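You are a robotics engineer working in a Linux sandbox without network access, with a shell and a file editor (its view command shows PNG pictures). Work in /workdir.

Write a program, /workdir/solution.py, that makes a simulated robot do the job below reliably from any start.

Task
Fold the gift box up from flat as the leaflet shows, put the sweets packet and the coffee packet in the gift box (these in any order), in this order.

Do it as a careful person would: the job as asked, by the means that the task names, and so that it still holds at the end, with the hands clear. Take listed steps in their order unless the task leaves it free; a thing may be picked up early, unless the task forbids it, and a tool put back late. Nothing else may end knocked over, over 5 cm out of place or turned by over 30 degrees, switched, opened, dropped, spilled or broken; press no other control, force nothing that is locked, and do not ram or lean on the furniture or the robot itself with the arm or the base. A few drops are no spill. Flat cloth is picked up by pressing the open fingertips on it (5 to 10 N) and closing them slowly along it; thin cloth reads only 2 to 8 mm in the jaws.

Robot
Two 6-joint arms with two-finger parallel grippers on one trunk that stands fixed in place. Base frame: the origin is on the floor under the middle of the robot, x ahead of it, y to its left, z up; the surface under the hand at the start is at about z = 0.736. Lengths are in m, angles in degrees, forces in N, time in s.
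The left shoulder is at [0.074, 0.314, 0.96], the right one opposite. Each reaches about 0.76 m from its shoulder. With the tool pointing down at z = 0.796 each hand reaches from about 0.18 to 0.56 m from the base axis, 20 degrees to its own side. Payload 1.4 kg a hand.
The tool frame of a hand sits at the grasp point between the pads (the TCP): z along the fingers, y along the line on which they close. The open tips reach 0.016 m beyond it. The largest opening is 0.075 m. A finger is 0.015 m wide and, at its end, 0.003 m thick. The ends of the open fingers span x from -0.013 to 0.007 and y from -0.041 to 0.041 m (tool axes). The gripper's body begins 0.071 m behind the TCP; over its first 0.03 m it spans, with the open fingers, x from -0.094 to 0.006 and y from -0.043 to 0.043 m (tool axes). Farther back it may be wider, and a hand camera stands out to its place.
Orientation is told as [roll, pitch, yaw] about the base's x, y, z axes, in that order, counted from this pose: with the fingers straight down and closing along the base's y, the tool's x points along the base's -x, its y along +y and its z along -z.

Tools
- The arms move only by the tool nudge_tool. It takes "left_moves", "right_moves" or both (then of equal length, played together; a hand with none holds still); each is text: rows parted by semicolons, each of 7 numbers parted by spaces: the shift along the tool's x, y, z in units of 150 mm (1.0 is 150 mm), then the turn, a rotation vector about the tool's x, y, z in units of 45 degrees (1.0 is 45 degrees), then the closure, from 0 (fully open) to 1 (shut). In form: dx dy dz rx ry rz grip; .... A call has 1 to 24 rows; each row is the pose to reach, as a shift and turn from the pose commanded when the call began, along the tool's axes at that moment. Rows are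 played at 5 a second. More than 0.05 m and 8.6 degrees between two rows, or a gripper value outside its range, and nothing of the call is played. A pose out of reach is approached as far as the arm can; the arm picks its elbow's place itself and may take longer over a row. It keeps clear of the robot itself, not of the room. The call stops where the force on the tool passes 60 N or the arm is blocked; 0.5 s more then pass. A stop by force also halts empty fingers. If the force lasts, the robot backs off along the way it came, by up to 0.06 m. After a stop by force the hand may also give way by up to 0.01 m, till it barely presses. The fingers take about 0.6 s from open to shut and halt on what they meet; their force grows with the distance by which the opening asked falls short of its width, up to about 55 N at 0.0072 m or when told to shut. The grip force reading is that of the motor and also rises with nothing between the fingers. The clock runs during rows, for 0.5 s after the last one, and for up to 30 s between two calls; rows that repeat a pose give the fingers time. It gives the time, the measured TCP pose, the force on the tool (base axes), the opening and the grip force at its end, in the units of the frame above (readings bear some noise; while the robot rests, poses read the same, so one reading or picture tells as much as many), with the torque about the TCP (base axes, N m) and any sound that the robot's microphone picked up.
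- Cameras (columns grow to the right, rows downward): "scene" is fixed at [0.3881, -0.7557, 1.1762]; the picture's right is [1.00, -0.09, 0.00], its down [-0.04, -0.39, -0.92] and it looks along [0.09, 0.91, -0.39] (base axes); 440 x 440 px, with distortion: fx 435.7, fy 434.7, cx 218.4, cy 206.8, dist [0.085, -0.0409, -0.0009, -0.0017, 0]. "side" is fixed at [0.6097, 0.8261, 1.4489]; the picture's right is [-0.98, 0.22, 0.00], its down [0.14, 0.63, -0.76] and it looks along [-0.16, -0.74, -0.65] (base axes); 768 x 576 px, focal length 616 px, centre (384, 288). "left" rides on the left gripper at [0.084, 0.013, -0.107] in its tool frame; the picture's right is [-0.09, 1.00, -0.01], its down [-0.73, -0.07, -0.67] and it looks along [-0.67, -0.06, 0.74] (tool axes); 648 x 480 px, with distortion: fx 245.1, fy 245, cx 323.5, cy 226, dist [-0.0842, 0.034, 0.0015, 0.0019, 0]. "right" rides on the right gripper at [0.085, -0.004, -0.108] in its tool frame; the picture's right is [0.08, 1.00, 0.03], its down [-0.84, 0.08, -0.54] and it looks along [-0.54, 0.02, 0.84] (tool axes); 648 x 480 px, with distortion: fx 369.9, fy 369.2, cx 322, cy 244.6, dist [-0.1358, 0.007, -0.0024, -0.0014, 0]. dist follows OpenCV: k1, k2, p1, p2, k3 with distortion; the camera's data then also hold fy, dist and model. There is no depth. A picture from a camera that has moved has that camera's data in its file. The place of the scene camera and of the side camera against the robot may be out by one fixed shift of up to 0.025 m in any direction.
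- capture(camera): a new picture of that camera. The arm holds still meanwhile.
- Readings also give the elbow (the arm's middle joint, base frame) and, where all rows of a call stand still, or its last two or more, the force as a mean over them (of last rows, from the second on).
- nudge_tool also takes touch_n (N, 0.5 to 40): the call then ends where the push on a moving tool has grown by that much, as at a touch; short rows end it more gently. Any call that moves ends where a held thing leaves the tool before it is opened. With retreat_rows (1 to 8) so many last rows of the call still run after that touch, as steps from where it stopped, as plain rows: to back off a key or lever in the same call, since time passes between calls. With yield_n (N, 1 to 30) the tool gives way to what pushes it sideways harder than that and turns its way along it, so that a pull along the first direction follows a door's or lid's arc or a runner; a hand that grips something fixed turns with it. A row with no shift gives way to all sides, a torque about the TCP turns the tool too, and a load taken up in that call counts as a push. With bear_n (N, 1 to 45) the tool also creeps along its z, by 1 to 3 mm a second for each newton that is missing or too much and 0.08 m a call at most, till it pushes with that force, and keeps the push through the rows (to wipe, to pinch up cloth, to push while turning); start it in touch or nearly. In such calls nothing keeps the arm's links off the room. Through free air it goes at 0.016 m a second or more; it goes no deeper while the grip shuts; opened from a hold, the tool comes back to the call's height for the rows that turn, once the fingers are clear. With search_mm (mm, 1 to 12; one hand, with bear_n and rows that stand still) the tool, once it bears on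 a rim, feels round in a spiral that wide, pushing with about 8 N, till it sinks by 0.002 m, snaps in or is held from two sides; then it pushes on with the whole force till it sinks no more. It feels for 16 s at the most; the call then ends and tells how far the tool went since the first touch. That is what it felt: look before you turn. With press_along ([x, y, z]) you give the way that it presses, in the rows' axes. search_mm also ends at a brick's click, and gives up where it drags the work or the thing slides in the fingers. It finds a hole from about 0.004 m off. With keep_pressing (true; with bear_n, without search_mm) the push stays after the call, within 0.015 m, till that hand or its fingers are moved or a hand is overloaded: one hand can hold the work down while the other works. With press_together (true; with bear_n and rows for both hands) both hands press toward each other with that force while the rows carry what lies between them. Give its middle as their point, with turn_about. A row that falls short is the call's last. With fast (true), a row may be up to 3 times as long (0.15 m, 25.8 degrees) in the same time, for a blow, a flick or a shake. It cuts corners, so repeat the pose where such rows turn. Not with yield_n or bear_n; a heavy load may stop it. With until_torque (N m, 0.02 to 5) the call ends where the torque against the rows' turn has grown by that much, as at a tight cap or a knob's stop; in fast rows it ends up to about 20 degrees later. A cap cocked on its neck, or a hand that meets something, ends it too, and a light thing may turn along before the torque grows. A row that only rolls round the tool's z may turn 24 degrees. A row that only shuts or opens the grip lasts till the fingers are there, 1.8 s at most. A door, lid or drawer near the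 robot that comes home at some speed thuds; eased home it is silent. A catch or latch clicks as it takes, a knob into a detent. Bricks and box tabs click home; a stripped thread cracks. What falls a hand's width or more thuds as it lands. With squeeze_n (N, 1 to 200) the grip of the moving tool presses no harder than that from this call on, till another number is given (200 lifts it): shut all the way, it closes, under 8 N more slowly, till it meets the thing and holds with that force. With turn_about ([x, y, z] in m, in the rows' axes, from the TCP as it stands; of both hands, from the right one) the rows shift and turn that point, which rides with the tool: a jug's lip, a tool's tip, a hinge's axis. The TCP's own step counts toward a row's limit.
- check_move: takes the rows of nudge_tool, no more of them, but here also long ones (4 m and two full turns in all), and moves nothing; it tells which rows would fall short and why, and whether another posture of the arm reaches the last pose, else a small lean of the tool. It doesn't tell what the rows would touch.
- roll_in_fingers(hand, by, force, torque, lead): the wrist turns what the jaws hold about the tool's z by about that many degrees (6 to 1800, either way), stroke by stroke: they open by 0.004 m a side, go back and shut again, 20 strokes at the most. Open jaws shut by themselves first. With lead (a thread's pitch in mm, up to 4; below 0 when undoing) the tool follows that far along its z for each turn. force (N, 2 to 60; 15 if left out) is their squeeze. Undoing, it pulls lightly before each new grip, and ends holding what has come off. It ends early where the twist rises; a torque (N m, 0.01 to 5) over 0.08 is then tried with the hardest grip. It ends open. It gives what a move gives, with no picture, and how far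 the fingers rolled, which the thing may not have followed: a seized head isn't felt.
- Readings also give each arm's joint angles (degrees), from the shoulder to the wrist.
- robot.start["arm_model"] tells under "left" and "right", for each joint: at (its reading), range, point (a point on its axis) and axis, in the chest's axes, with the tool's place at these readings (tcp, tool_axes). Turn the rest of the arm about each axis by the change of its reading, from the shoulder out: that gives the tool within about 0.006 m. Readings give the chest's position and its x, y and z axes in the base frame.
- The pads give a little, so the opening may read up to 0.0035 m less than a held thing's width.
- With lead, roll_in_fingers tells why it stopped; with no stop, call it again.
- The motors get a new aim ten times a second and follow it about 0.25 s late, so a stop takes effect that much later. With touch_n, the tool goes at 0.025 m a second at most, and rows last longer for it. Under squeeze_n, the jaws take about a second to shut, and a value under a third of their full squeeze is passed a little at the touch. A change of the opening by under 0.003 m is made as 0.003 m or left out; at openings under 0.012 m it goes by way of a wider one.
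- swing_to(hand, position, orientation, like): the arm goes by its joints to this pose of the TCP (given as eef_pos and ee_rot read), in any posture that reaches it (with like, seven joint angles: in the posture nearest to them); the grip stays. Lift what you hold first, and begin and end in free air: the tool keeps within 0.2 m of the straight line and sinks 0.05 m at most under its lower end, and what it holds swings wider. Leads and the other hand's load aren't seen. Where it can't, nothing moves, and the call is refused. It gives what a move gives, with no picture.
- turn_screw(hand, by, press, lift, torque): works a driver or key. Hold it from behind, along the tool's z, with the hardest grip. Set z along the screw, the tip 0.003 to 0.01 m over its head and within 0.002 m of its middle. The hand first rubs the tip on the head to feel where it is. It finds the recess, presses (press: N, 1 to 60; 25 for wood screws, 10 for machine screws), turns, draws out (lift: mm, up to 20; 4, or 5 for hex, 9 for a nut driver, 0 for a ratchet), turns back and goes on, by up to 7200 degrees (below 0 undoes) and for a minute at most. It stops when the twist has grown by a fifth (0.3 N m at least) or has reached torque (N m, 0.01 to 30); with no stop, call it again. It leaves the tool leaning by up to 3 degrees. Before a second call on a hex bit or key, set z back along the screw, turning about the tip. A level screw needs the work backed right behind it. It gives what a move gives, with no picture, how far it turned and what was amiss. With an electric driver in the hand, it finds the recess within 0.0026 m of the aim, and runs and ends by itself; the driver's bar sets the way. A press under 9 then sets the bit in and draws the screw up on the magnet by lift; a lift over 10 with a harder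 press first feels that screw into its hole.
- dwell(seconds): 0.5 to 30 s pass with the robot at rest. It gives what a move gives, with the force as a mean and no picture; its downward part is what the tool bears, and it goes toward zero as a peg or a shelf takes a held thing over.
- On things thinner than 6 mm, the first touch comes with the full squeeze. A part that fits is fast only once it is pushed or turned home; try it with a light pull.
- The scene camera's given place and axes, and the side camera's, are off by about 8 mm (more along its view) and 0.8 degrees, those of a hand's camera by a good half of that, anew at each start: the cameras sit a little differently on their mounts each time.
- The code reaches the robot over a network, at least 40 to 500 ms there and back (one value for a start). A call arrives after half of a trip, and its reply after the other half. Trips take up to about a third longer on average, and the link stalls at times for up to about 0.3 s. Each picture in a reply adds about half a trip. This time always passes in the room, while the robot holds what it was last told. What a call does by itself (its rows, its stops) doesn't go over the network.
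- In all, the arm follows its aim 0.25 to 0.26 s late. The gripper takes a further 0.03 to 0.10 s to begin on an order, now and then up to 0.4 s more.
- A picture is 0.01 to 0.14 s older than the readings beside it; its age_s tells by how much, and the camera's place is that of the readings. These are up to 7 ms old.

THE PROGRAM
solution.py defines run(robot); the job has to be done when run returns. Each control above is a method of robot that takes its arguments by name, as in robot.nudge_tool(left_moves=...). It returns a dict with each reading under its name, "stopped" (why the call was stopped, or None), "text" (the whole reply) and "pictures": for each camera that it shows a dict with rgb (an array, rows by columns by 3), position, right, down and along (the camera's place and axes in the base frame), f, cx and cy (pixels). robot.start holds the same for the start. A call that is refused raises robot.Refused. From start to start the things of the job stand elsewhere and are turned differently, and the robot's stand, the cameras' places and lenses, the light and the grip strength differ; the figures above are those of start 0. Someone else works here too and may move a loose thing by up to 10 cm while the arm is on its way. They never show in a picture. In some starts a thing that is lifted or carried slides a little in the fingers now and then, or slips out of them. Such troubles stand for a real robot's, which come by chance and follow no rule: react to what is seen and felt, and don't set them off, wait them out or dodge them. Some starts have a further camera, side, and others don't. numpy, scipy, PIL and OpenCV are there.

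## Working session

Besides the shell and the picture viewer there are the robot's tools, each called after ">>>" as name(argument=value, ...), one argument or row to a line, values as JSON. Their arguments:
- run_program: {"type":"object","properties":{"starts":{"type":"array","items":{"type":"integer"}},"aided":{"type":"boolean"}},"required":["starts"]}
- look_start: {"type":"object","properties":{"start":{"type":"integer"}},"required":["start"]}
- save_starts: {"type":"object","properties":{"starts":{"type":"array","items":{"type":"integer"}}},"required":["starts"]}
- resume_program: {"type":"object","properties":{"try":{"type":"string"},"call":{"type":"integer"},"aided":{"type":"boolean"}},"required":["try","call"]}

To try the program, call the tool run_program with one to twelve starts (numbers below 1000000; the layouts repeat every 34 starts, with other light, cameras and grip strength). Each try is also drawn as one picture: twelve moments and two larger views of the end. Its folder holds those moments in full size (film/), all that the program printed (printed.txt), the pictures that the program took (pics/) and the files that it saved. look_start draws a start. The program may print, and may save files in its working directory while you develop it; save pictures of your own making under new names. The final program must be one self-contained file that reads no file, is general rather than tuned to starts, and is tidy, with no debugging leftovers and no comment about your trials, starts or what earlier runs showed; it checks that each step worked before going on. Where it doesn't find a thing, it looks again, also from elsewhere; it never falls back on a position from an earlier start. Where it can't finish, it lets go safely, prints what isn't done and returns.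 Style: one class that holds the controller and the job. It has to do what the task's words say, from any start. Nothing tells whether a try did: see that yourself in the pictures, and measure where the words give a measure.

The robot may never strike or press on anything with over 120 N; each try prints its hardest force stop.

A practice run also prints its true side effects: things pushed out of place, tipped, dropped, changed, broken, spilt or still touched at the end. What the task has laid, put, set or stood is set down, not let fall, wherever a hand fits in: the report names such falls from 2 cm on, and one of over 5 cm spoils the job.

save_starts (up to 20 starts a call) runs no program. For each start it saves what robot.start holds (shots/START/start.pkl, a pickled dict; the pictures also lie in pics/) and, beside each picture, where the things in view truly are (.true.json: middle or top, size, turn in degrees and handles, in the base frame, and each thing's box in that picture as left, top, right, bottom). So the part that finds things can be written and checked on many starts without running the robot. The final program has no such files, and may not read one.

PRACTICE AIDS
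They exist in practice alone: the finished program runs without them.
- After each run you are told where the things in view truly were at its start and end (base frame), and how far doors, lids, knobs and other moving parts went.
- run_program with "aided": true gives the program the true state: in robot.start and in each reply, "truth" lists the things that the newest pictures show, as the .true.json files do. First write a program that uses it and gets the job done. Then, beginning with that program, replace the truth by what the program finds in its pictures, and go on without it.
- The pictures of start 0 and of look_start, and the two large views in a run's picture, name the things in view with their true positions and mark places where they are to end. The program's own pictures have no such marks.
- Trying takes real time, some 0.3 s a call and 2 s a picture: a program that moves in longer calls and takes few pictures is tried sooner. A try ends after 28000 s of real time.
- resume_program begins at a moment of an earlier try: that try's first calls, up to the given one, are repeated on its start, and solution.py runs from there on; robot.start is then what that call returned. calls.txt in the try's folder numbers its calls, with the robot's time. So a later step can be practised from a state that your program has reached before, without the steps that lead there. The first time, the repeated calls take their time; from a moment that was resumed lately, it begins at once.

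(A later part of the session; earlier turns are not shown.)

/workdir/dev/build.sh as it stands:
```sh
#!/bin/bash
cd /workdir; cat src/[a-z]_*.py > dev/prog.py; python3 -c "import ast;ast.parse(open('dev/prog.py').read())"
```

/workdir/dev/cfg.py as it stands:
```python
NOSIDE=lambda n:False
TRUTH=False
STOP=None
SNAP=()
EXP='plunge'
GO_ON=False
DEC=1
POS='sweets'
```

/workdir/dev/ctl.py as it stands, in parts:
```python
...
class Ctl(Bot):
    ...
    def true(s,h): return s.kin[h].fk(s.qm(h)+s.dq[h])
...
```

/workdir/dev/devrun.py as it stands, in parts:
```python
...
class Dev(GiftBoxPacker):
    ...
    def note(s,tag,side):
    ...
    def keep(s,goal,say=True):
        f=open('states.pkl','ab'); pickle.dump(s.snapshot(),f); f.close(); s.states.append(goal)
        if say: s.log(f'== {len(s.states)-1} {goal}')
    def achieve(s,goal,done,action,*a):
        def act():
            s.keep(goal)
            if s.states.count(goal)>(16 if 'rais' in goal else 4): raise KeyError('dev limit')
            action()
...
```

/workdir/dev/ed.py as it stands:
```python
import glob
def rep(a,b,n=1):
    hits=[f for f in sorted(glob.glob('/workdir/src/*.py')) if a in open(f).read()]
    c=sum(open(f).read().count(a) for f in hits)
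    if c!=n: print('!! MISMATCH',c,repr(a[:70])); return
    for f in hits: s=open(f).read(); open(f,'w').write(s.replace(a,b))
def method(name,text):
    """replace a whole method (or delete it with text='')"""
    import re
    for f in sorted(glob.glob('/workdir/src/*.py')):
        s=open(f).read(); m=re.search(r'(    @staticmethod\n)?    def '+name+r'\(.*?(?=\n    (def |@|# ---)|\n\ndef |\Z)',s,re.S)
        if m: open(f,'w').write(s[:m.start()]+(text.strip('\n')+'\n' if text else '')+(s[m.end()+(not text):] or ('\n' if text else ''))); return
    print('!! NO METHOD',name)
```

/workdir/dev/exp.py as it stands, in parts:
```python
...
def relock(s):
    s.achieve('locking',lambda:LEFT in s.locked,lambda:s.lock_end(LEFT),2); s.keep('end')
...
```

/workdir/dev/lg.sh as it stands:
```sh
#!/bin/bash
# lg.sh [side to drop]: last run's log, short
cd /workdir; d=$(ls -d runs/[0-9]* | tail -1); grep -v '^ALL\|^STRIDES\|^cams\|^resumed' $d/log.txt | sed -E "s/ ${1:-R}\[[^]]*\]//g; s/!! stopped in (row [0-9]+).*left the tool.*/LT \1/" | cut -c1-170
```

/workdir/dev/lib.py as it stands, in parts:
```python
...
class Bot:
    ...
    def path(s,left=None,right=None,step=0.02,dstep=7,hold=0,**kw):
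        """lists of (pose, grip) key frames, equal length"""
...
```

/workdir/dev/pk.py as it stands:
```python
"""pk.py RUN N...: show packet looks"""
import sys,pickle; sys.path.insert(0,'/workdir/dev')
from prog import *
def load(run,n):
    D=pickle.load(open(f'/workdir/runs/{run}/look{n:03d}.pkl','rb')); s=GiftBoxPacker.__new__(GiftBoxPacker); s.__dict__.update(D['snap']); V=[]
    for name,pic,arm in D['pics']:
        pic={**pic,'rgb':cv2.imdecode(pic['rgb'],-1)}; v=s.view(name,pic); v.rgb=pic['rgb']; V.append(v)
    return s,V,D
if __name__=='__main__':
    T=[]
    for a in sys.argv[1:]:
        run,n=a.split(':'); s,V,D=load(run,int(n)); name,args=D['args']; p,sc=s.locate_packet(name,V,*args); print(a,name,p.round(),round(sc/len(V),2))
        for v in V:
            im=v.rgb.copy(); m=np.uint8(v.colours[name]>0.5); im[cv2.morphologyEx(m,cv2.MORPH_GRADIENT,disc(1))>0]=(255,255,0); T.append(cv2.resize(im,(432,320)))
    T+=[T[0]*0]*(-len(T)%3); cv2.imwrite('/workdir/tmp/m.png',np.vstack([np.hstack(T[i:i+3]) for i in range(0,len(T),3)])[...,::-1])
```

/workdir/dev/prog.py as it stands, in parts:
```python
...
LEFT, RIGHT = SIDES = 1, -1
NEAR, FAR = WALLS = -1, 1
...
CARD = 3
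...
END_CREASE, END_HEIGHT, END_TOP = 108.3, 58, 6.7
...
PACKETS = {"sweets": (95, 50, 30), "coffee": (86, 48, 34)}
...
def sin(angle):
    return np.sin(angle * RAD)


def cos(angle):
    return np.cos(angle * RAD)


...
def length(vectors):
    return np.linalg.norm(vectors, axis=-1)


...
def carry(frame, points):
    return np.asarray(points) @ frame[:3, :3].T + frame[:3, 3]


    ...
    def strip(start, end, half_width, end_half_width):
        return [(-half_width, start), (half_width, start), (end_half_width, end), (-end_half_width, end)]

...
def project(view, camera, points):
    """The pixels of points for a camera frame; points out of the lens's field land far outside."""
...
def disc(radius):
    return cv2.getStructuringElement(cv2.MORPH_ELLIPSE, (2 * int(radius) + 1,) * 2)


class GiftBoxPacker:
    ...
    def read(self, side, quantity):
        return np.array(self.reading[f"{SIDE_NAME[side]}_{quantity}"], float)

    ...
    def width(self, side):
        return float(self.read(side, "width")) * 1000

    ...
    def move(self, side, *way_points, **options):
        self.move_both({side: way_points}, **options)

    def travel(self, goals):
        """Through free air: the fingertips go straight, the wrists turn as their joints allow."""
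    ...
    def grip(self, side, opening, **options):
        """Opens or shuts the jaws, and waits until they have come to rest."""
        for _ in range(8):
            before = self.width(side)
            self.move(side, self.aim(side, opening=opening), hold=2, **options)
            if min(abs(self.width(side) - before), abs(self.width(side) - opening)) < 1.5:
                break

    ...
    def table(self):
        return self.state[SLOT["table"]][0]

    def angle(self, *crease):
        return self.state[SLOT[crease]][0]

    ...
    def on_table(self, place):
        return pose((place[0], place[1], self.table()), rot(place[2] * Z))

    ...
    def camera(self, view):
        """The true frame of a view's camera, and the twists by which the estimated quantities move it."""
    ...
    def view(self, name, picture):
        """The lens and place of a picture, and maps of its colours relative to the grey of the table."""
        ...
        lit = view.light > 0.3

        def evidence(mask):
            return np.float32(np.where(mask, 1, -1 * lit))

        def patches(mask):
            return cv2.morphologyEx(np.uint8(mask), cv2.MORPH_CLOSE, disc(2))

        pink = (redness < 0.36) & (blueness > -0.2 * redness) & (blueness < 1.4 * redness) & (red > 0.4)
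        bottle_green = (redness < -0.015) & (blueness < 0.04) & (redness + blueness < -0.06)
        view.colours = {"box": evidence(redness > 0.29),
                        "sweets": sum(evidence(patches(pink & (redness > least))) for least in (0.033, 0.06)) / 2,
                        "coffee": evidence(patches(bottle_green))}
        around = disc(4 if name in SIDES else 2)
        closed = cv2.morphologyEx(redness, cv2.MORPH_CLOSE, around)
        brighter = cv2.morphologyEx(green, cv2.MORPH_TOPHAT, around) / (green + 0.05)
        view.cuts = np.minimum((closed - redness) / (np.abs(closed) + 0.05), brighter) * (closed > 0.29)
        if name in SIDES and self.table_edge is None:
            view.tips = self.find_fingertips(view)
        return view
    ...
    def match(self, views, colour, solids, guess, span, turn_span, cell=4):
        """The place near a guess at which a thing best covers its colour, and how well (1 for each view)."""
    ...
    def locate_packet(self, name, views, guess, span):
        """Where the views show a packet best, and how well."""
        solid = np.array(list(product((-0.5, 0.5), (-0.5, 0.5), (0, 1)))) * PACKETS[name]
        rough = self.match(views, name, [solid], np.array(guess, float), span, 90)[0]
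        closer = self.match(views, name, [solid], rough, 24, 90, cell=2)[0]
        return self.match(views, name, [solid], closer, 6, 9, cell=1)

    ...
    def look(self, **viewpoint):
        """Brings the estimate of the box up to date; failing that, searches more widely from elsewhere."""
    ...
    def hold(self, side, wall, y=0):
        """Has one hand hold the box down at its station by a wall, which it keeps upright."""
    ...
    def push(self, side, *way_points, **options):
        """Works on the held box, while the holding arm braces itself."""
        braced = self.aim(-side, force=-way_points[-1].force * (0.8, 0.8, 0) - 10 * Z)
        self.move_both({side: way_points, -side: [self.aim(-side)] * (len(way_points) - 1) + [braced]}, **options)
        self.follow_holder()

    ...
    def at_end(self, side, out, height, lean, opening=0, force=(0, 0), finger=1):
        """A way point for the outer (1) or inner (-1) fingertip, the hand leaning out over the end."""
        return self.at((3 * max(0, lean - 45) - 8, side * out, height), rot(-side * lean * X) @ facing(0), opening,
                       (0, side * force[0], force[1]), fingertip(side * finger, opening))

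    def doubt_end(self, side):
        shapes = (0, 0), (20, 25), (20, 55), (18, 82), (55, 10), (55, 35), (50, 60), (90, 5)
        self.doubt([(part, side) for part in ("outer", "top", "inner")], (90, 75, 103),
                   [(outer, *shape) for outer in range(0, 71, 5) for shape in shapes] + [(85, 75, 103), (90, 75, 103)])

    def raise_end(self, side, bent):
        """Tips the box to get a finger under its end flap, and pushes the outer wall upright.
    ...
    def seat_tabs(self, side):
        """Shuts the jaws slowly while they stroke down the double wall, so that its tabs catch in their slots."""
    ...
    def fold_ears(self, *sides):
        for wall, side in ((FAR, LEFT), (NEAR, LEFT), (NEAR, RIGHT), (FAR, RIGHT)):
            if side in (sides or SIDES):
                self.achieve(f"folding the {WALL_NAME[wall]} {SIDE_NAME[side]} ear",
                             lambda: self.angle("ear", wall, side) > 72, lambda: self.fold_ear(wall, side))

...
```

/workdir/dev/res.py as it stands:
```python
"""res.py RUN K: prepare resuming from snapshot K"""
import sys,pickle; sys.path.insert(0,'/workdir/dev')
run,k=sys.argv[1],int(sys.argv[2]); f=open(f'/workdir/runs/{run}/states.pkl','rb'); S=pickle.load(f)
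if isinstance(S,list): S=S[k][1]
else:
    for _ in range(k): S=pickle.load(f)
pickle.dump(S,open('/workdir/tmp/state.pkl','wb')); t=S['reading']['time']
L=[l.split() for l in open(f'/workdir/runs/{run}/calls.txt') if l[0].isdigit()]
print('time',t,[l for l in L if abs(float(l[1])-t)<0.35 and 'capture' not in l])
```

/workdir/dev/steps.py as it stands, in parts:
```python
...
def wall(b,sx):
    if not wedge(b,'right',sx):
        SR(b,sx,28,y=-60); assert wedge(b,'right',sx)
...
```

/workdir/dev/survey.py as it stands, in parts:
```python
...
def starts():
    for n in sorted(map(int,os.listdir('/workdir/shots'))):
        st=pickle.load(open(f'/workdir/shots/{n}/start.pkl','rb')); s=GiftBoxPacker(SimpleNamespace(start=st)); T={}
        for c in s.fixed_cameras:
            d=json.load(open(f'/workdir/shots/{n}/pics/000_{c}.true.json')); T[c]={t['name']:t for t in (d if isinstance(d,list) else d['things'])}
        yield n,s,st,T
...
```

```bash
cd /workdir; cat >> dev/exp.py <<'E'
def plunge2(s,side=LEFT):
    for w in (26,26,26):
        s.keep('plunge'); s.hold(-side,FAR,-side*50); s.doubt_end(side)
        s.travel({side: s.at_end(side, 185, 100, 45, 60)})
        s.move(side, s.at_end(side, 180, 22, 45, 60), free=True)
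        s.push(side,s.at_end(side, 140, 28, 45, 60), s.at_end(side, END_CREASE, 42, 40, 48, (-3, 0)),step=10); s.note('ahead',side)
        s.push(side,*(s.at_end(side,*k) for k in ((END_CREASE,50,38,33,(-3,0)),(109,35,20,28,(-2,-5)),(111,20,0,28,(0,-3)))),step=4,turn_step=3,hold=3); s.note('pl',side)
        s.push(side,s.at_end(side, 114, 14, 0, 36, (0, -3)), step=4, hold=6); s.note('deep',side); s.grip(side,60); s.look()
    relock(s)
E
sed -i "s/^EXP=.*/EXP='plunge2'/" dev/cfg.py; python3 dev/res.py 133_start159 3; sed -i "s/(16 if 'rais' in goal else 4)/(16 if 'rais' in goal else 2 if 'roll' in goal else 4)/" dev/devrun.py
```

```text
time 625.1 [['391', '625.1', 's', 'nudge_tool']]
```

>>> resume_program(
  try="133_start159",
  call=391,
  aided=true,
)

```text
start 159: the program ran to its end; ended at 773 s after 73 calls; force stops 0; side effects: giftbox front is still touched; picture: runs/137_start159/film.png
truly, at the start (base frame, m): gift box middle [0.428, 0.075, 0.749], turned 47.0 degrees; sweets packet middle [0.345, 0.299, 0.764], turned 145.0 degrees; gift box inside top [0.425, 0.078, 0.751], turned 47.0 degrees; coffee packet middle [0.441, -0.369, 0.764], turned -11.0 degrees; gift box left inner wall middle [0.29, -0.072, 0.749], turned to 0.0 degrees (shut 90.0, open 0.0); gift box left wall top middle [0.311, -0.048, 0.749], turned to 0.0 degrees (shut 90.0, open 0.0); gift box left outer wall middle [0.334, -0.025, 0.749], turned to 0.0 degrees (shut 90.0, open 0.0); gift box left front ear middle [0.404, -0.087, 0.749], turned to 0.0 degrees (shut 90.0, open 0.0); gift box left back ear middle [0.267, 0.042, 0.749], turned to 0.0 degrees (shut 90.0, open 0.0); gift box front wall middle [0.497, 0.01, 0.749], turned to 0.0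 degrees (shut 90.0, open 0.0); gift box back wall middle [0.358, 0.141, 0.749], turned to 0.0 degrees (shut 90.0, open 0.0); gift box right back ear middle [0.451, 0.238, 0.749], turned to 0.0 degrees (shut 90.0, open 0.0); gift box right front ear middle [0.589, 0.109, 0.749], turned to 0.0 degrees (shut 90.0, open 0.0); gift box right outer wall middle [0.522, 0.176, 0.749], turned to 0.0 degrees (shut 90.0, open 0.0)
truly, at the end (base frame, m): gift box middle [0.401, -0.046, 0.749], turned 91.0 degrees; sweets packet middle [0.388, 0.365, 0.764], turned -180.0 degrees; gift box inside top [0.397, -0.046, 0.751], turned 91.0 degrees; coffee packet middle [0.441, -0.369, 0.764], turned -11.0 degrees; gift box front wall middle [0.467, -0.045, 0.778], turned to 89.8 degrees (shut 90.0, open 0.0); gift box left wall top middle [0.403, -0.151, 0.808], turned to 84.6 degrees (shut 90.0, open 0.0); gift box left inner wall middle [0.403, -0.147, 0.779], turned to 94.6 degrees (shut 90.0, open 0.0); gift box left outer wall middle [0.403, -0.155, 0.778], turned to 89.5 degrees (shut 90.0, open 0.0); gift box left back ear middle [0.366, -0.152, 0.777], turned to 89.6 degrees (shut 90.0, open 0.0); gift box back wall middle [0.334, -0.047, 0.778], turned to 89.4 degrees (shut 90.0, open 0.0); gift box right wall top middle [0.399, 0.059, 0.807], turned to 90.3 degrees (shut 90.0, open 0.0); gift box right front ear middle [0.436, 0.06, 0.777], turned to 89.6 degrees (shut 90.0, open 0.0); gift box right outer wall middle [0.399, 0.062, 0.778], turned to 89.5 degrees (shut 90.0, open 0.0); gift box right inner wall middle [0.399, 0.055, 0.779], turned to 89.0 degrees (shut 90.0, open 0.0); gift box right back ear middle [0.362, 0.058, 0.777], turned to 89.6 degrees (shut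 90.0, open 0.0); leaflet middle [0.781, -0.07, 0.88], turned -82.0 degrees
truly, parts that move: gift box left inner wall turns from 90 (shut) to 0 (open) degrees: 0 at the start, 0 to 94.6 on the way, 94.6 at the end; gift box left wall top turns from 90 (shut) to 0 (open) degrees: 0 at the start, 0 to 84.7 on the way, 84.6 at the end; gift box left outer wall turns from 90 (shut) to 0 (open) degrees: 0 at the start, 0 to 89.6 on the way, 89.5 at the end; gift box left front ear turns from 90 (shut) to 0 (open) degrees: 0 at the start, 0 to 89.6 on the way, 89.6 at the end; gift box left back ear turns from 90 (shut) to 0 (open) degrees: 0 at the start, 0 to 89.6 on the way, 89.6 at the end; gift box front wall turns from 90 (shut) to 0 (open) degrees: 0 at the start, 0 to 91.3 on the way, 89.8 at the end; gift box back wall turns from 90 (shut) to 0 (open) degrees: 0 at the start, 0 to 89.4 on the way, 89.4 at the end; gift box right back ear turns from 90 (shut) to 0 (open) degrees: 0 at the start, 0 to 90 on the way, 89.6 at the end
```

```bash
cd /workdir; dev/lg.sh | head -50
```

```text
== 0 plunge
  1[ahead] 633s m[-1,-2,1] W[88,88] L[90,89|90.4,52.9,64.3] |l [-9,105,41] lag[0,1,1] F[0,4,-4] w48 g0.7
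  2[pl] 637s m[-1,3,1] W[88,88] L[89,89|88.1,72.6,84.9] |l [-7,113,21] lag[-2,2,-1] F[-7,6,2] w28 g0.2
  3[deep] 639s m[0,-1,1] W[88,88] L[89,89|87.4,68.2,83.5] |l [-5,109,13] lag[-2,2,1] F[-6,6,2] w36 g0.4
look39 646s q0.90 [392,-54,1] W[88,87] L[82,83|59.6,63.8,34.7] err[-6,3,0] z-2 TRUE W[88,88] L[86,89|51.7,54.0,63.7]
== 4 plunge
  5[ahead] 656s m[-1,-1,0] W[88,88] L[90,90|90.4,54.0,63.7] |l [-6,105,41] lag[-2,2,1] F[-1,4,-4] w48 g0.8
  6[pl] 660s m[-2,3,0] W[88,88] L[89,90|88.2,73.7,85.2] |l [-4,112,19] lag[-4,2,1] F[-5,4,3] w27 g0.6
  7[deep] 662s m[-2,2,0] W[88,88] L[89,89|87.5,68.5,83.3] |l [-4,110,10] lag[-4,3,4] F[-7,6,2] w36 g0.8
look40 669s q0.91 [392,-53,1] W[88,87] L[82,83|59.4,74.1,34.0] err[-6,4,0] z-2 TRUE W[88,89] L[86,89|51.8,53.7,64.0]
== 8 plunge
  9[ahead] 679s m[0,-2,0] W[88,89] L[90,90|90.4,53.7,64.0] |l [-3,104,42] lag[-5,1,0] F[-1,2,-3] w48 g0.8
  10[pl] 684s m[0,1,0] W[88,88] L[89,89|88.2,71.9,86.7] |l [-3,111,18] lag[-4,4,2] F[-7,5,3] w28 g0.3
  11[deep] 686s m[0,-2,0] W[88,88] L[89,89|87.5,67.6,84.6] |l [-4,107,10] lag[-4,4,4] F[-7,6,2] w36 g1.0
look41 692s q0.89 [393,-38,0] W[88,87] L[83,83|60.1,4,94.2] err[-1,7,0] z-2 TRUE W[88,90] L[86,89|51.9,44.2,64.4]
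== 12 locking
== 13 rolling the left end over
  14[ahead] 702s m[1,-3,0] tilt1 W[88,89] L[89,90|88.3,54.7,62.0] |l [-9,101,42] lag[2,5,0] F[0,2,-4] w48 g0.8
  15[rolled] 707s m[1,3,0] W[88,89] L[89,89|81.6,37.0,91.9] |l [-6,87,51] lag[-3,-1,-6] F[-2,1,6] w32 g4.9
  16[deep] 710s m[0,0,0] W[88,89] L[89,89|87.5,54.9,97.5] |l [-9,105,11] lag[0,6,3] F[-2,1,4] w34 g0.5
  17[narrow] 713s m[1,-1,0] W[88,89] L[90,90|89.6,70.3,104.7] |l [-6,106,5] lag[-2,8,6] F[5,-7,0] w14 g5.0
  18[top] 714s m[-1,8,1] tilt3 W[88,89] L[90,90|89.6,70.5,105.5] |l [-9,114,19] lag[1,0,7] F[0,0,-9] w14 g2.2
  19[stroke] 716s m[5,3,1] tilt1 W[88,89] L[90,90|89.8,70.4,107.7] |l [-4,107,9] lag[-4,5,1] F[-2,1,6] w11 g13.6
  20[top] 719s m[5,2,1] tilt1 W[88,89] L[90,90|89.8,69.8,108.2] |l [-3,106,32] lag[-5,7,-6] F[0,0,-3] w14 g0.1
  21[stroke] 721s m[6,1,0] W[88,89] L[90,90|89.8,70.4,107.5] |l [0,108,20] lag[-8,4,-10] F[0,-1,9] w10 g22.1
  22[top] 724s m[6,2,1] W[88,90] L[90,90|89.8,69.9,108.0] |l [-1,107,33] lag[-7,7,-7] F[2,0,-4] w13 g0.3
   LT row 7
  23[stroke] 727s m[6,1,1] W[88,90] L[90,90|89.9,71.9,108.3] |l [0,105,27] lag[-8,6,-17] F[3,0,15] w9 g49.9
  24[top] 730s m[6,1,1] W[88,90] L[90,90|89.7,75.0,104.1] |l [0,107,34] lag[-8,6,-8] F[0,-1,-4] w14 g0.0
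  25[stroke] 733s m[6,1,1] W[88,90] L[90,90|89.7,79.6,100.2] |l [-6,106,4] lag[-2,5,6] F[0,-1,6] w10 g0.1
  26[top] 736s m[6,0,1] W[88,90] L[90,90|89.6,79.5,99.7] |l [-1,107,31] lag[-7,6,-6] F[1,-1,-4] w14 g0.0
   !! heard: click, click
  27[stroke] 739s m[6,0,1] W[89,90] L[90,90|89.7,81.4,98.9] |l [-4,108,4] lag[-4,3,6] F[-2,-2,4] w11 g0.5
look42 747s q0.96 [395,-43,1] W[88,87] L[80,79|86.6,61.3,107.9] err[-6,3,0] z-2 TRUE W[89,90] L[90,90|89.6,81.2,98.0]
  28[press] 759s m[0,0,0] W[89,90] L[90,90|89.6,91.3,89.1] |l [1,98,59] lag[-1,2,3] F[2,-1,20] w11 g0.1
  29[press] 765s m[0,0,0] W[89,90] L[90,90|89.7,91.5,88.9] |l [0,95,59] lag[0,1,3] F[-1,2,16] w11 g0.0
look43 772s q0.97 [395,-41,1] W[89,89] L[89,89|88.3,82.8,96.0] err[-6,5,0] z-2 TRUE W[89,90] L[90,90|89.5,90.3,89.0]
== 30 end
```

```bash
cd /workdir; cat > tmp/e.py <<'E'
import sys; sys.path.insert(0,'/workdir/dev')
from ed import *
method('rolling','''
    def rolling(self, side, bend):
        """A way point with one finger on the inner wall, bent over so far, and one backing the outer wall."""
        out = END_CREASE - END_TOP * sin(bend / 2) - 41 * sin(bend) + CARD * cos(bend)
        height = CARD / 2 + END_HEIGHT + END_TOP * cos(bend / 2) + 41 * cos(bend) + CARD * sin(bend)
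        lean = np.interp(bend, (0, 90, 130), (45, 25, 0))
        return self.at_end(side, out, height, lean, (117 - out) / cos(lean),
                           (-2.5 * cos(bend), -2.5 * sin(bend)), finger=-1)

    def roll_straight_end(self, side):
        self.push(side, self.at_end(side, 118, 60, 50), self.at_end(side, 120, 97, 45), step=10)
        self.push(side, *(self.rolling(side, bend) for bend in np.arange(0, 136, 3.75)), hold=4)

    def roll_sprung_end(self, side):
        """One finger stands the outer wall up, the other plunges down close to it, which bends the top crease most."""
        self.travel({side: self.at_end(side, 185, 100, 45, 60)})
        self.move(side, self.at_end(side, 180, 22, 45, 60), free=True)
        self.push(side, self.at_end(side, 140, 28, 45, 60), self.at_end(side, END_CREASE, 42, 40, 48, (-3, 0)), step=10)
        plunge = (END_CREASE, 50, 38, 33, (-3, 0)), (109, 35, 20, 28, (-2, -5)), (111, 20, 0, 28, (0, -3))
        self.push(side, *(self.at_end(side, *stage) for stage in plunge), step=4, turn_step=3, hold=3)
''')
method('roll_end_over','''
    def roll_end_over(self, side):
        """Stands the outer wall up and rolls the inner wall over the ears, also if it was bent before."""
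        lying = self.angle("outer", side) < 25
        bent = self.angle("top", side) + self.angle("inner", side) > 60
        if lying:
            self.fold_ears(side)
        self.hold(-side, FAR, -side * 50)
        self.doubt_end(side)
        if lying or not bent:
            self.raise_end(side, bent)
        if not (lying and bent):
            (self.roll_sprung_end if bent else self.roll_straight_end)(side)
            self.note("rolled", side)
            self.push(side, self.at_end(side, 114, 14, 0, 36, (0, -3)), step=4, hold=6)
            self.note("deep", side)
            if self.width(side) > 44:
                raise RuntimeError("the inner wall has jammed")
            self.seat_tabs(side)
        self.look()
''')
E
python3 tmp/e.py; dev/build.sh; ls runs/132_start154/*.pkl | tr '\n' ' '; python3 dev/pk.py 132_start154:6 132_start154:8 132_start154:16
```

```text
runs/132_start154/look001.pkl runs/132_start154/look002.pkl runs/132_start154/look003.pkl runs/132_start154/look004.pkl runs/132_start154/look005.pkl runs/132_start154/look006.pkl runs/132_start154/look007.pkl runs/132_start154/look008.pkl runs/132_start154/look009.pkl runs/132_start154/look010.pkl runs/132_start154/look011.pkl runs/132_start154/look012.pkl runs/132_start154/look013.pkl runs/132_start154/look014.pkl runs/132_start154/look015.pkl runs/132_start154/look016.pkl runs/132_start154/look017.pkl 132_start154:6 sweets [710. 507. -71.] 0.02
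132_start154:8 sweets [717. 478. -71.] -0.08
132_start154:16 sweets [115. 608. -51.] 0.03
```

View /workdir/tmp/m.png

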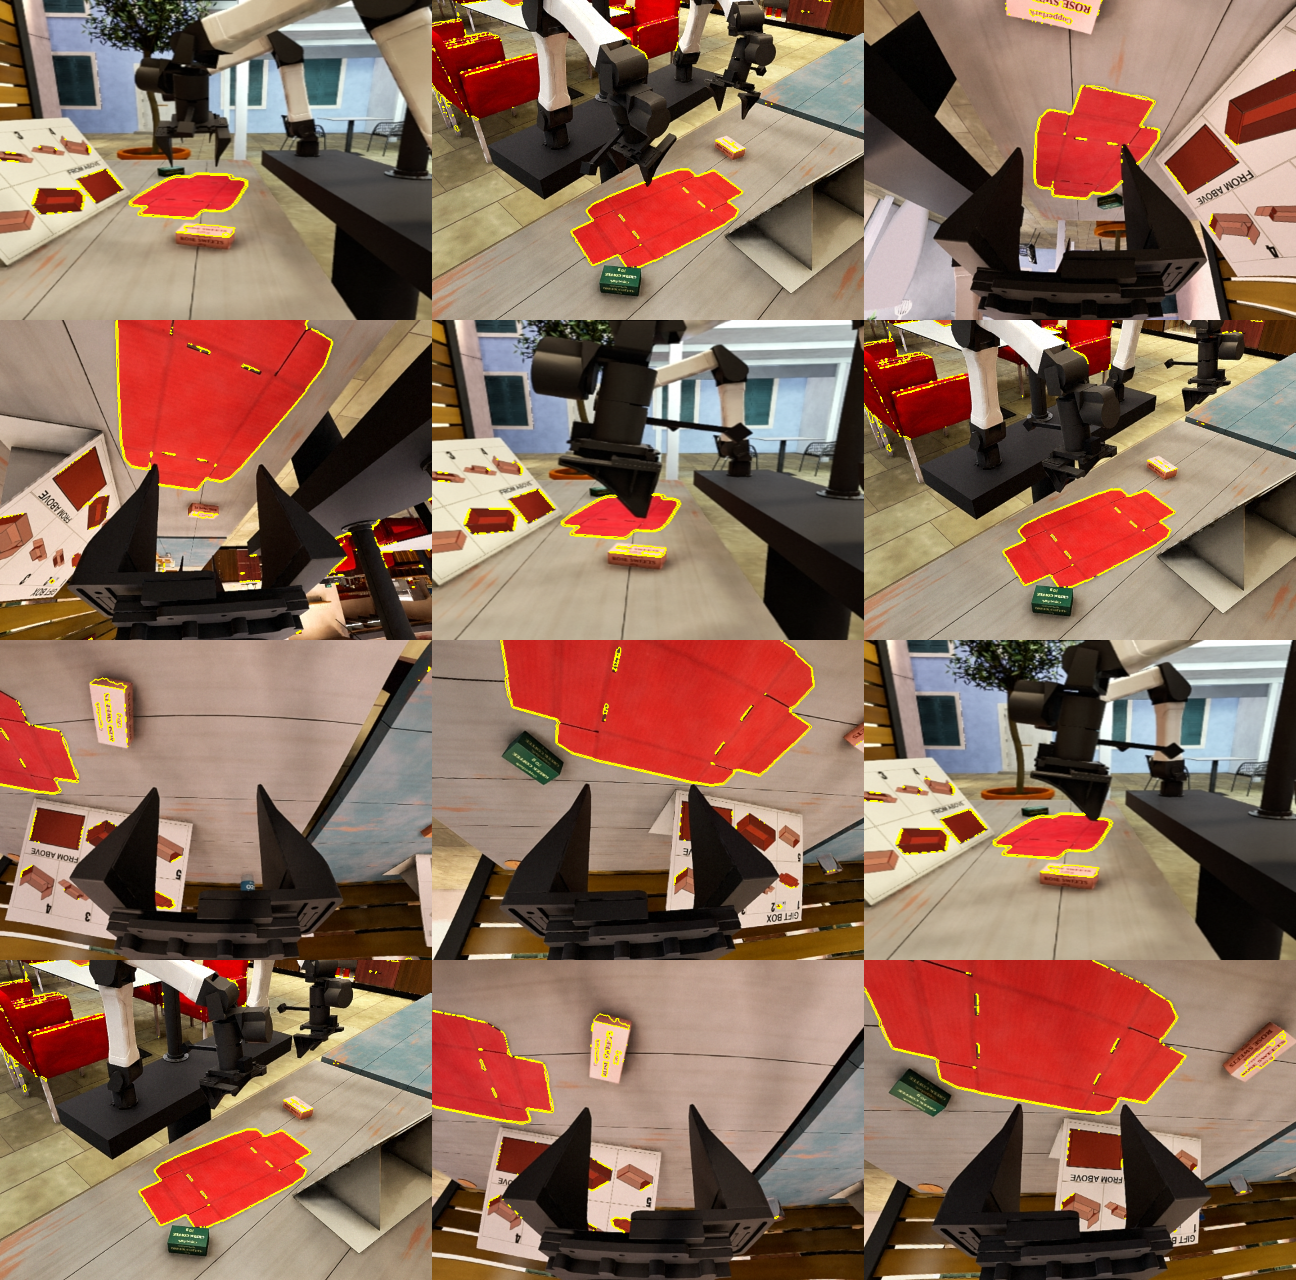

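```bash
cd /workdir; cat > dev/faces.py <<'E'
"""labelled views of the packets -> tmp/faces.pkl"""
from survey import *
import re
from pk import load
D=[]
def add(tag,name,s,v,raw,place,size,box=None):
    solid=np.array(list(product((-.5,.5),(-.5,.5),(0,1))))*size; px=project(v,s.camera(v)[0],carry(s.on_table(place),solid))
    if px.min()<2 or (px>np.array(raw.shape[1::-1])-3).any(): return
    if box is not None:
        px+=np.mean(np.reshape(box,(2,2)),0)-(px.min(0)+px.max(0))/2
        if np.abs(np.r_[px.min(0),px.max(0)]-box).max()>5: return
    c=px.mean(0); r=int(np.ptp(px,axis=0).max()); x0,y0=np.maximum(np.int32(c-r),0); crop=raw[y0:y0+2*r,x0:x0+2*r].copy(); px=px-(x0,y0)
    lab=np.zeros(crop.shape[:2],np.uint8); cv2.fillConvexPoly(lab,cv2.convexHull(np.int32(px.round())),1); cv2.fillConvexPoly(lab,cv2.convexHull(np.int32(px[1::2].round())),2)
    if v.name in s.whites: D.append(dict(tag=tag,name=name,cam=v.name,crop=crop,lab=lab,white=s.whites[v.name].copy()))
for n,s,st,T in starts():
    for c in s.fixed_cameras:
        v=s.view(c,st['pictures'][c])
        for name in PACKETS:
            t=T[c].get(name+' packet',{})
            if 'box' in t: add(str(n),name,s,v,st['pictures'][c]['rgb'],(t['centre'][0]*1e3,t['centre'][1]*1e3,t['yaw']),np.array(t['size'])*1e3,t['box'])
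seen=set()
for d in sorted(glob.glob('/workdir/runs/*/look009.pkl'))[::-1]:
    run=d.split('/')[-2]
    for l in open(f'/workdir/runs/{run}/log.txt'):
        m=re.match(r'(under|find)(\d+) (\w+) \[(.*?)\] .*err\[(.*?)\]$',l.strip())
        if m and (run[4:],m[1],m[3]) not in seen and max(map(abs,eval(m[5])))<20:
            try: s,V,_=load(run,int(m[2]))
            except Exception: continue
            seen.add((run[4:],m[1],m[3]))
            for v in V:
                if v.name in SIDES: add(run[9:]+m[1][0],m[3],s,v,v.rgb,eval(m[4]),PACKETS[m[3]])
for k in (8,16):
    s,V,_=load('132_start154',k)
    for v in V: add('154f','sweets',s,v,v.rgb,(382,135,161),(90,48,30))
pickle.dump(D,open('/workdir/tmp/faces.pkl','wb')); print(len(D))
E
python3 dev/faces.py; cat > tmp/a.py <<'E'
import pickle,cv2,numpy as np
D=[d for d in pickle.load(open('tmp/faces.pkl','rb')) if d['name']=='sweets']
im=np.full((600,1500,3),255,np.uint8)
P=[lambda r,b,l:(int(60+r*1400),int(300-b*1400)),lambda r,b,l:(int(800+r*2400),int(600-l*300))]
for t in np.arange(-.2,.41,.05): cv2.line(im,P[0](t,-1,0),P[0](t,1,0),(220,)*3); cv2.line(im,P[0](-.1,t,0),P[0](.42,t,0),(220,)*3); cv2.putText(im,f'{t:.2f}',P[0](t,-.2,0),0,.4,0); cv2.putText(im,f'{t:.2f}',P[0](-.04,t,0),0,.4,0)
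for t in np.arange(0,.3,.02): cv2.line(im,P[1](t,0,0),P[1](t,0,3),(220,)*3); cv2.putText(im,f'{t:.2f}',P[1](t,0,.05),0,.4,0)
for t in (.5,1,1.25,1.5): cv2.line(im,P[1](0,0,t),P[1](1,0,t),(200,)*3); cv2.putText(im,str(t),P[1](.26,0,t),0,.4,0)
L=[]
for d in D:
    r,g,b=np.moveaxis(cv2.GaussianBlur(np.float32(d['crop']),(0,0),.7)/d['white'],-1,0); F=np.dstack([(r-g)/(r+g+.12),(b-g)/(b+g+.12),r])
    bg=F[(cv2.dilate(d['lab'],np.ones((15,15)))==0)&(r>.4)&(cv2.dilate(np.uint8(F[...,0]>.36),np.ones((9,9)))==0)]
    for f in bg[::max(1,len(bg)//400)]:
        for p in P:
            x,y=p(*f)
            if 0<=x<1500 and 0<=y<600 and (p is P[0])==(x<720): im[y,x]=120
    for k,col in((2,(255,0,0)),(1,(0,0,255))):
        m=(cv2.erode(np.uint8(d['lab']==k),np.ones((3,3)))>0)&(r>.35)
        if m.sum()>25: L.append((np.median(F[m],0),col,d['tag']))
for f,col,tag in L:
    for p in P: cv2.circle(im,p(*f),4 if '154' in tag else 2,(0,200,0) if '154' in tag else col,-1)
cv2.imwrite('tmp/m.png',im[...,::-1])
E
python3 tmp/a.py
```

```text
536
```

View /workdir/tmp/m.png

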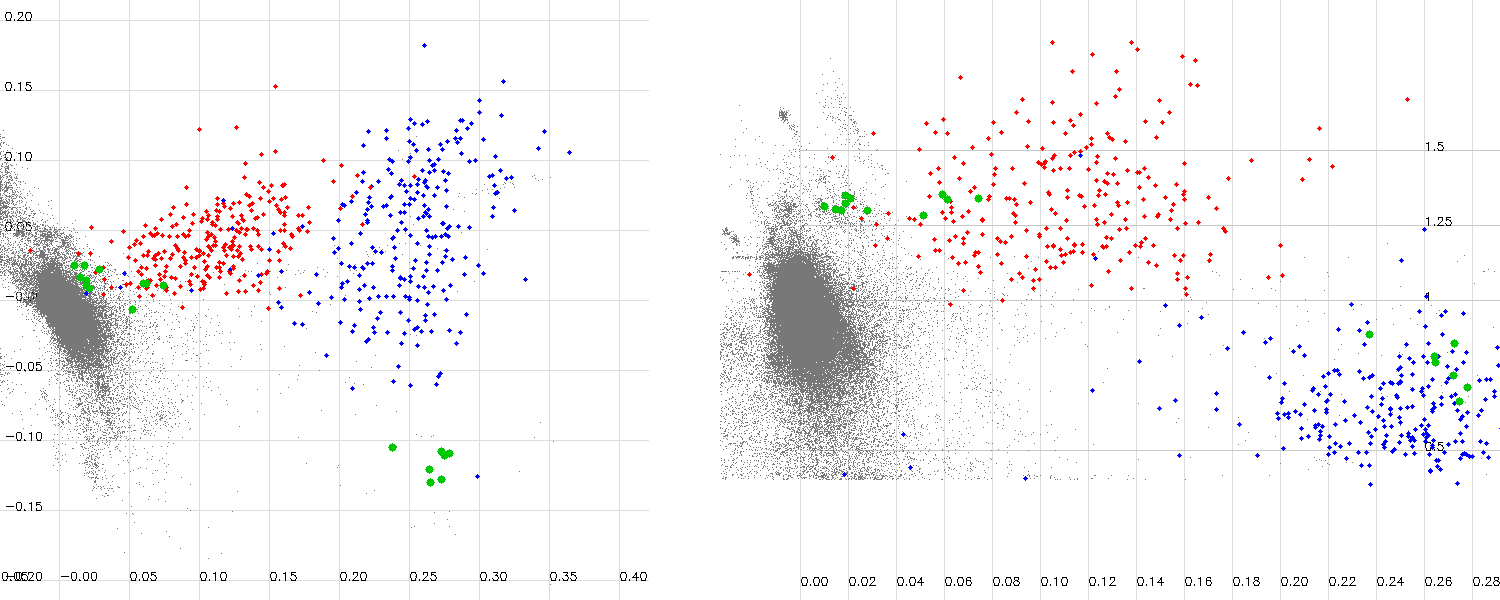

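```bash
cd /workdir; grep -ho 'inbox [a-z]* [-0-9.]*' runs/*/log.txt | sort -k2,2 -k3,3n | awk '{a[$2]=a[$2]" "$3} END{for(k in a)print k,a[k]}'; cat > dev/ev.py <<'E'
"""ev.py NAME: packet mask on recorded looks"""
import sys,glob,re,pickle; sys.path.insert(0,'/workdir/dev')
from pk import *
name=sys.argv[1]; seen=set(); O={}
for d in sorted(glob.glob('/workdir/runs/*/look009.pkl'))[::-1]:
    run=d.split('/')[-2]
    if run[:3] in('124','123'): continue
    for l in open(f'/workdir/runs/{run}/log.txt'):
        m=re.match(r'(find|under)(\d+) '+name+r' \[(.*?)\] .*err\[(.*?)\]',l)
        if m and (run[4:],m[1]) not in seen:
            seen.add((run[4:],m[1])); true=np.array(eval(m[3]))-eval(m[4])
            try:
                R=[]
                for n in range(int(m[2])-(m[1]=='find'),int(m[2])+1):
                    s,V,D=load(run,n); p,sc=s.locate_packet(name,V,*D['args'][1]); R.append((round(sc/len(V),2),int(length((p-eval(m[3]))[:2])),int((p[2]-true[2]+90)%180-90)))
            except Exception as e: continue
            O[run[9:]+m[1][0]]=sorted(R)[::-1]
if name=='sweets':
  for n in range(6,18,2):
    s,V,D=load('132_start154',n); p,sc=s.locate_packet(name,V,*D['args'][1]); q,s1=s.locate_packet(name,V[2:3],(382,135,161),40); print(np.int32(p),round(sc/len(V),2),np.int32(q),round(s1,2),end='; ')
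F=[v for k,v in O.items() if k[-1]=='f']; U=[v for k,v in O.items() if k[-1]=='u']
print('\nfind',len(F),sorted(v[0] for v in F)[:5],'false',sorted(v[1][0] for v in F if v[1][1]>60)[-5:],'\nunder',len(U),sorted(v[0] for v in U)[:5],'shift',sorted(v[0][1] for v in U+F)[-6:],'yaw',sorted(abs(v[0][2]) for v in U)[-6:])
E
time python3 dev/ev.py sweets
cat > tmp/e.py <<'E'
import sys; sys.path.insert(0,'/workdir/dev')
from ed import *
rep("""        pink = (redness < 0.36) & (blueness > -0.2 * redness) & (blueness < 1.4 * redness) & (red > 0.4)
""","""        # The brighter the top of the sweets packet shows, the paler its pink.
        rosiness = np.minimum(redness + 0.6 * blueness, 2 * redness) * np.interp(red, (1.1, 1.3), (1, 2.5))
        rosiness *= (redness < 0.36) & (blueness > -2.4 * redness ** 2 - 0.008) & (red > 0.4)
""")
rep("sum(evidence(patches(pink & (redness > least))) for least in (0.033, 0.06)) / 2","sum(evidence(patches(rosiness > least)) for least in (0.04, 0.075)) / 2")
E
python3 tmp/e.py; dev/build.sh; python3 dev/ev.py sweets
```

```text
coffee  -0.45 -0.43 -0.42 -0.36 -0.35 -0.34 -0.34 -0.34 -0.33 -0.30 -0.29 -0.29 -0.29 -0.29 -0.27 -0.26 -0.26 -0.25 -0.24 -0.24 -0.23 -0.23 -0.23 -0.23 -0.22 -0.21 -0.18 -0.16 -0.12 -0.10 -0.10 1.08 1.10 1.11 1.17 1.17 1.22 1.23 1.29 1.30 1.31 1.32 1.34 1.35 1.36 1.36 1.37 1.37 1.37 1.42 1.42 1.43 1.45 1.46 1.48 1.51 1.53
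sweets  -0.49 -0.30 -0.30 -0.30 -0.29 0.76 0.93 0.94 0.98 0.99 1.02 1.12 1.14 1.19 1.21 1.23 1.24 1.25 1.25 1.26 1.27 1.27 1.28 1.29 1.30 1.30 1.31 1.32 1.33 1.34 1.35 1.38 1.39 1.39 1.40 1.40 1.40 1.41 1.42 1.42 1.45 1.47 1.49 1.49 1.51 1.51 1.52 1.53 1.54 1.55 1.57 1.58 1.60 1.61 1.63 1.63 1.66
[710 507 -70] 0.02 [402 149  20] 0.1; [717 478 -70] -0.08 [361 139 138] -0.14; [729 413  96] -0.09 [426 110 151] 0.02; [189 286  71] 0.03 [360 163  83] 0.09; [729 506  16] 0.01 [403 190 145] 0.11; [115 608 -51] 0.03 [364 135 154] -0.06; 
find 44 [(0.29, 0, 0), (0.29, 2, 6), (0.35, 0, 0), (0.36, 1, 2), (0.36, 1, 7)] false [0.05, 0.06, 0.06, 0.1, 0.16] 
under 43 [(0.09, 474, -5), (0.47, 0, 0), (0.5, 0, 2), (0.56, 0, -1), (0.64, 0, 0)] shift [1, 1, 2, 2, 3, 474] yaw [2, 2, 2, 2, 2, 5]
[375 137 -18] 0.6 [373 139 164] 0.31; [373 139 -22] 0.41 [366 147 158] 0.39; [372 135 -19] 0.56 [368 137 157] 0.31; [374 135 -15] 0.34 [347  69  80] 0.09; [371 136 -19] 0.4 [403 190 145] 0.11; [374 136 -19] 0.65 [372 137 161] 0.43; 
find 44 [(0.29, 5, -8), (0.35, 1, 0), (0.35, 1, 0), (0.36, 0, 1), (0.38, 1, -1)] false [0.1, 0.11, 0.16, 0.23, 0.52] 
under 43 [(0.4, 392, -41), (0.47, 0, 0), (0.64, 0, 0), (0.76, 1, 0), (0.76, 1, 2)] shift [5, 5, 6, 7, 14, 392] yaw [1, 2, 2, 2, 2, 41]
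real	0m37.917s
user	0m37.628s
sys	0m0.388s
```

```bash
cd /workdir; sed -i "s/int((p\[2\]-true\[2\]+90)%180-90)))/int((p[2]-true[2]+90)%180-90),f'{run}:{n}'))/; s/sorted(v\[1\]\[0\] for v in F/sorted(v[1][::3] for v in F/" dev/ev.py; python3 dev/ev.py sweets | tail -2
```

```text
find 44 [(0.29, 5, -8, '057_start62:6'), (0.35, 1, 0, '063_start9:6'), (0.35, 1, 0, '065_start43:10'), (0.36, 0, 1, '065_start16:6'), (0.38, 1, -1, '052_start19:6')] false [(0.1, '065_start43:11'), (0.11, '132_start159:7'), (0.16, '052_start31:7'), (0.23, '122_start97:7'), (0.52, '117_start63:7')] 
under 43 [(0.4, 392, -41, '052_start31:14'), (0.47, 0, 0, '063_start1:40'), (0.64, 0, 0, '063_start9:10'), (0.76, 1, 0, '132_start163:10'), (0.76, 1, 2, '063_start11:10')] shift [5, 5, 6, 7, 14, 392] yaw [1, 2, 2, 2, 2, 41]
```

```bash
cd /workdir; python3 - <<'E'
import re
s=open('dev/pk.py').read()
s=s.replace("im=v.rgb.copy(); m=np.uint8(v.colours[name]>0.5); im[cv2.morphologyEx(m,cv2.MORPH_GRADIENT,disc(1))>0]=(255,255,0);","im=v.rgb.copy(); e=v.colours[name]; im[(e>-0.9)&(v.light>0.3)]=(0,160,255); im[e>0.1]=(0,255,0); im[e>0.9]=(255,255,0); cv2.circle(im,np.int32(project(v,s.camera(v)[0],np.r_[p[:2],s.table()+15])).tolist(),25,(255,0,255),2);")
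open('dev/pk.py','w').write(s)
E
python3 dev/pk.py 117_start63:7 052_start31:14 132_start154:16
```

```text
117_start63:7 sweets [672. -98.  68.] 0.52
052_start31:14 sweets [ 563. -234. -106.] 0.4
132_start154:16 sweets [374. 136. -19.] 0.65
```

View /workdir/tmp/m.png

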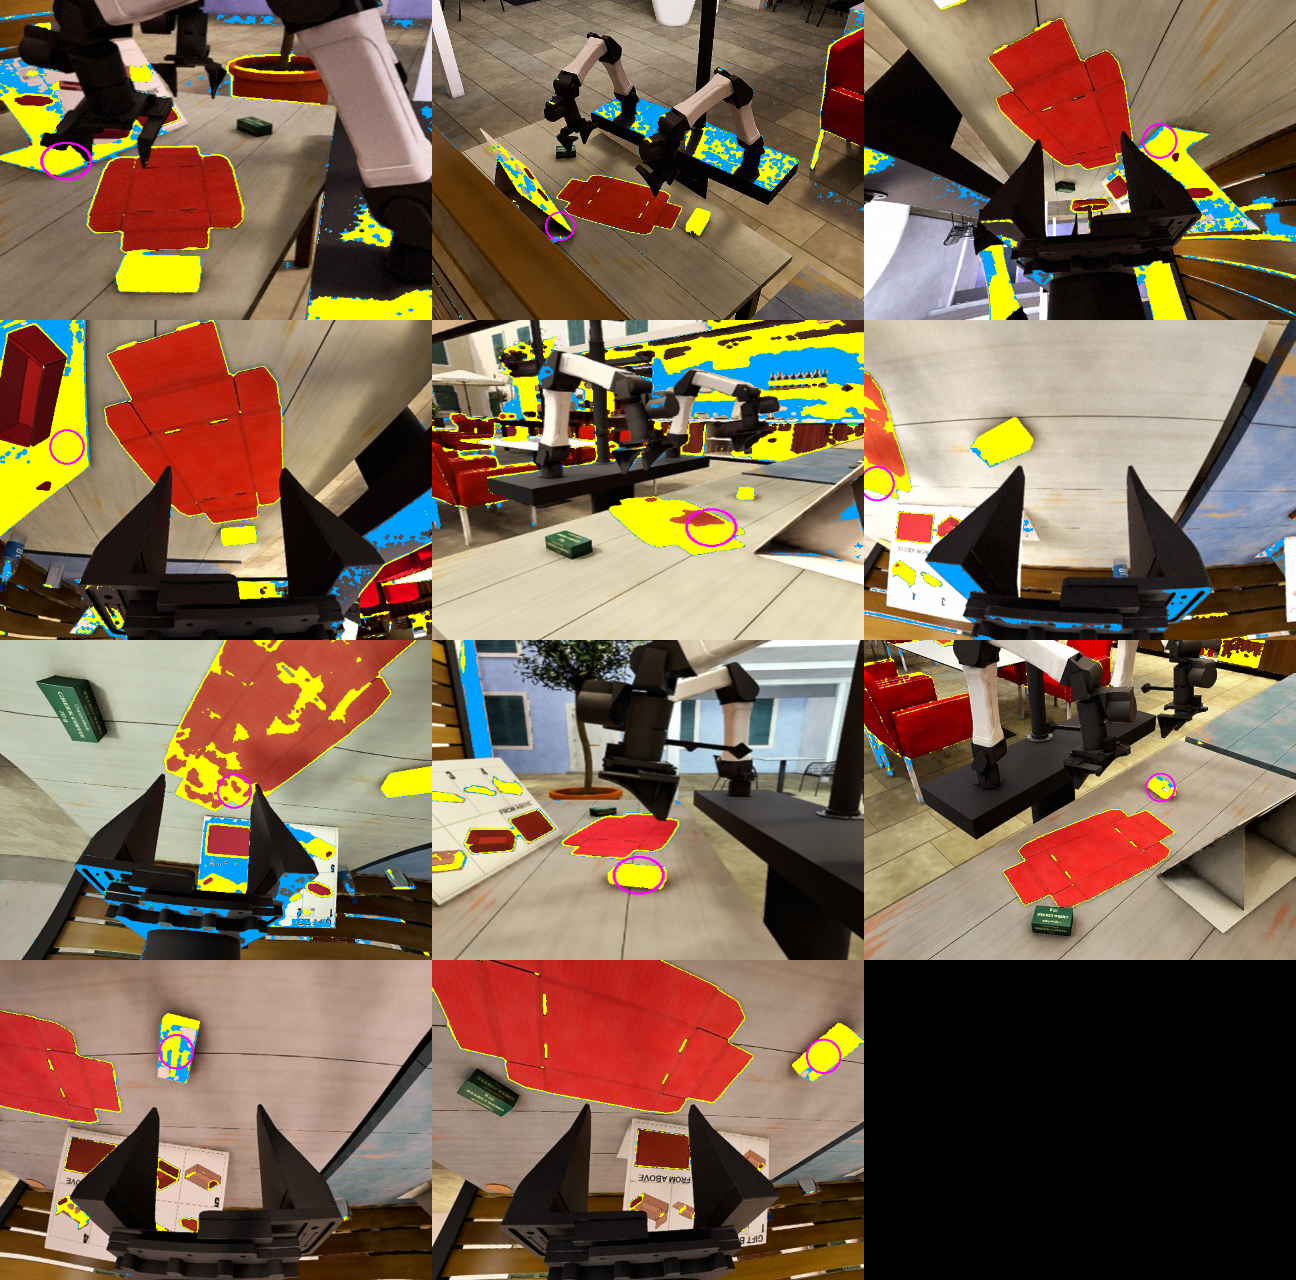

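```bash
cd /workdir; cat > tmp/e.py <<'E'
import sys; sys.path.insert(0,'/workdir/dev')
from ed import *
rep("""        # The brighter the top of the sweets packet shows, the paler its pink.
        rosiness = np.minimum(redness + 0.6 * blueness, 2 * redness) * np.interp(red, (1.1, 1.3), (1, 2.5))
        rosiness *= (redness < 0.36) & (blueness > -2.4 * redness ** 2 - 0.008) & (red > 0.4)
""","""        rosy = (blueness > -2.4 * redness ** 2 - 0.008) & (blueness < 1.4 * redness) & (red > 0.4)
        washed_out = (red > 1.18) & (redness > 0) & (redness + blueness > 0)
        pink = rosy & (redness > 0.055) & (redness < 0.3)
        maybe_pink = rosy & (redness > 0.033) & (redness < 0.38) | washed_out
""")
rep("sum(evidence(patches(rosiness > least)) for least in (0.04, 0.075)) / 2","(evidence(patches(pink)) + evidence(patches(maybe_pink))) / 2")
E
python3 tmp/e.py; dev/build.sh; python3 dev/ev.py sweets; python3 dev/pk.py 117_start63:7 052_start31:14 132_start154:16
```

```text
[375 137 -18] 0.51 [373 138 161] 0.18; [373 140 -22] 0.37 [367 146 158] 0.34; [372 135 -19] 0.48 [368 137 160] 0.27; [374 135 -15] 0.31 [358 147 157] 0.07; [371 136 -19] 0.35 [403 190 145] 0.11; [374 136 -19] 0.56 [372 137 161] 0.36; 
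find 44 [(0.28, 5, 17, '057_start62:6'), (0.3, 1, 0, '063_start9:6'), (0.34, 3, 1, '065_start16:6'), (0.35, 0, 0, '065_start43:10'), (0.37, 0, -4, '052_start19:6')] false [(0.12, '090_start13:7'), (0.12, '122_start99:7'), (0.14, '122_start90:7'), (0.21, '117_start63:7'), (0.25, '122_start97:7')] 
under 43 [(0.08, 388, -79, '052_start31:14'), (0.47, 0, 0, '063_start1:40'), (0.56, 1, 0, '057_start55:10'), (0.6, 0, -1, '127_start142:10'), (0.64, 1, 0, '063_start9:10')] shift [3, 3, 5, 7, 12, 388] yaw [2, 2, 2, 2, 2, 79]
117_start63:7 sweets [701. -81. -16.] 0.21
052_start31:14 sweets [ 574. -226.   36.] 0.08
132_start154:16 sweets [374. 136. -19.] 0.56
```

```bash
cd /workdir; python3 dev/pk.py 122_start97:7 057_start55:10 127_start142:10 132_start154:10
```

```text
122_start97:7 sweets [ 740. -241.  -48.] 0.25
057_start55:10 sweets [497. 376. -71.] 0.56
127_start142:10 sweets [541. 425. -67.] 0.6
132_start154:10 sweets [372. 135. -19.] 0.48
```

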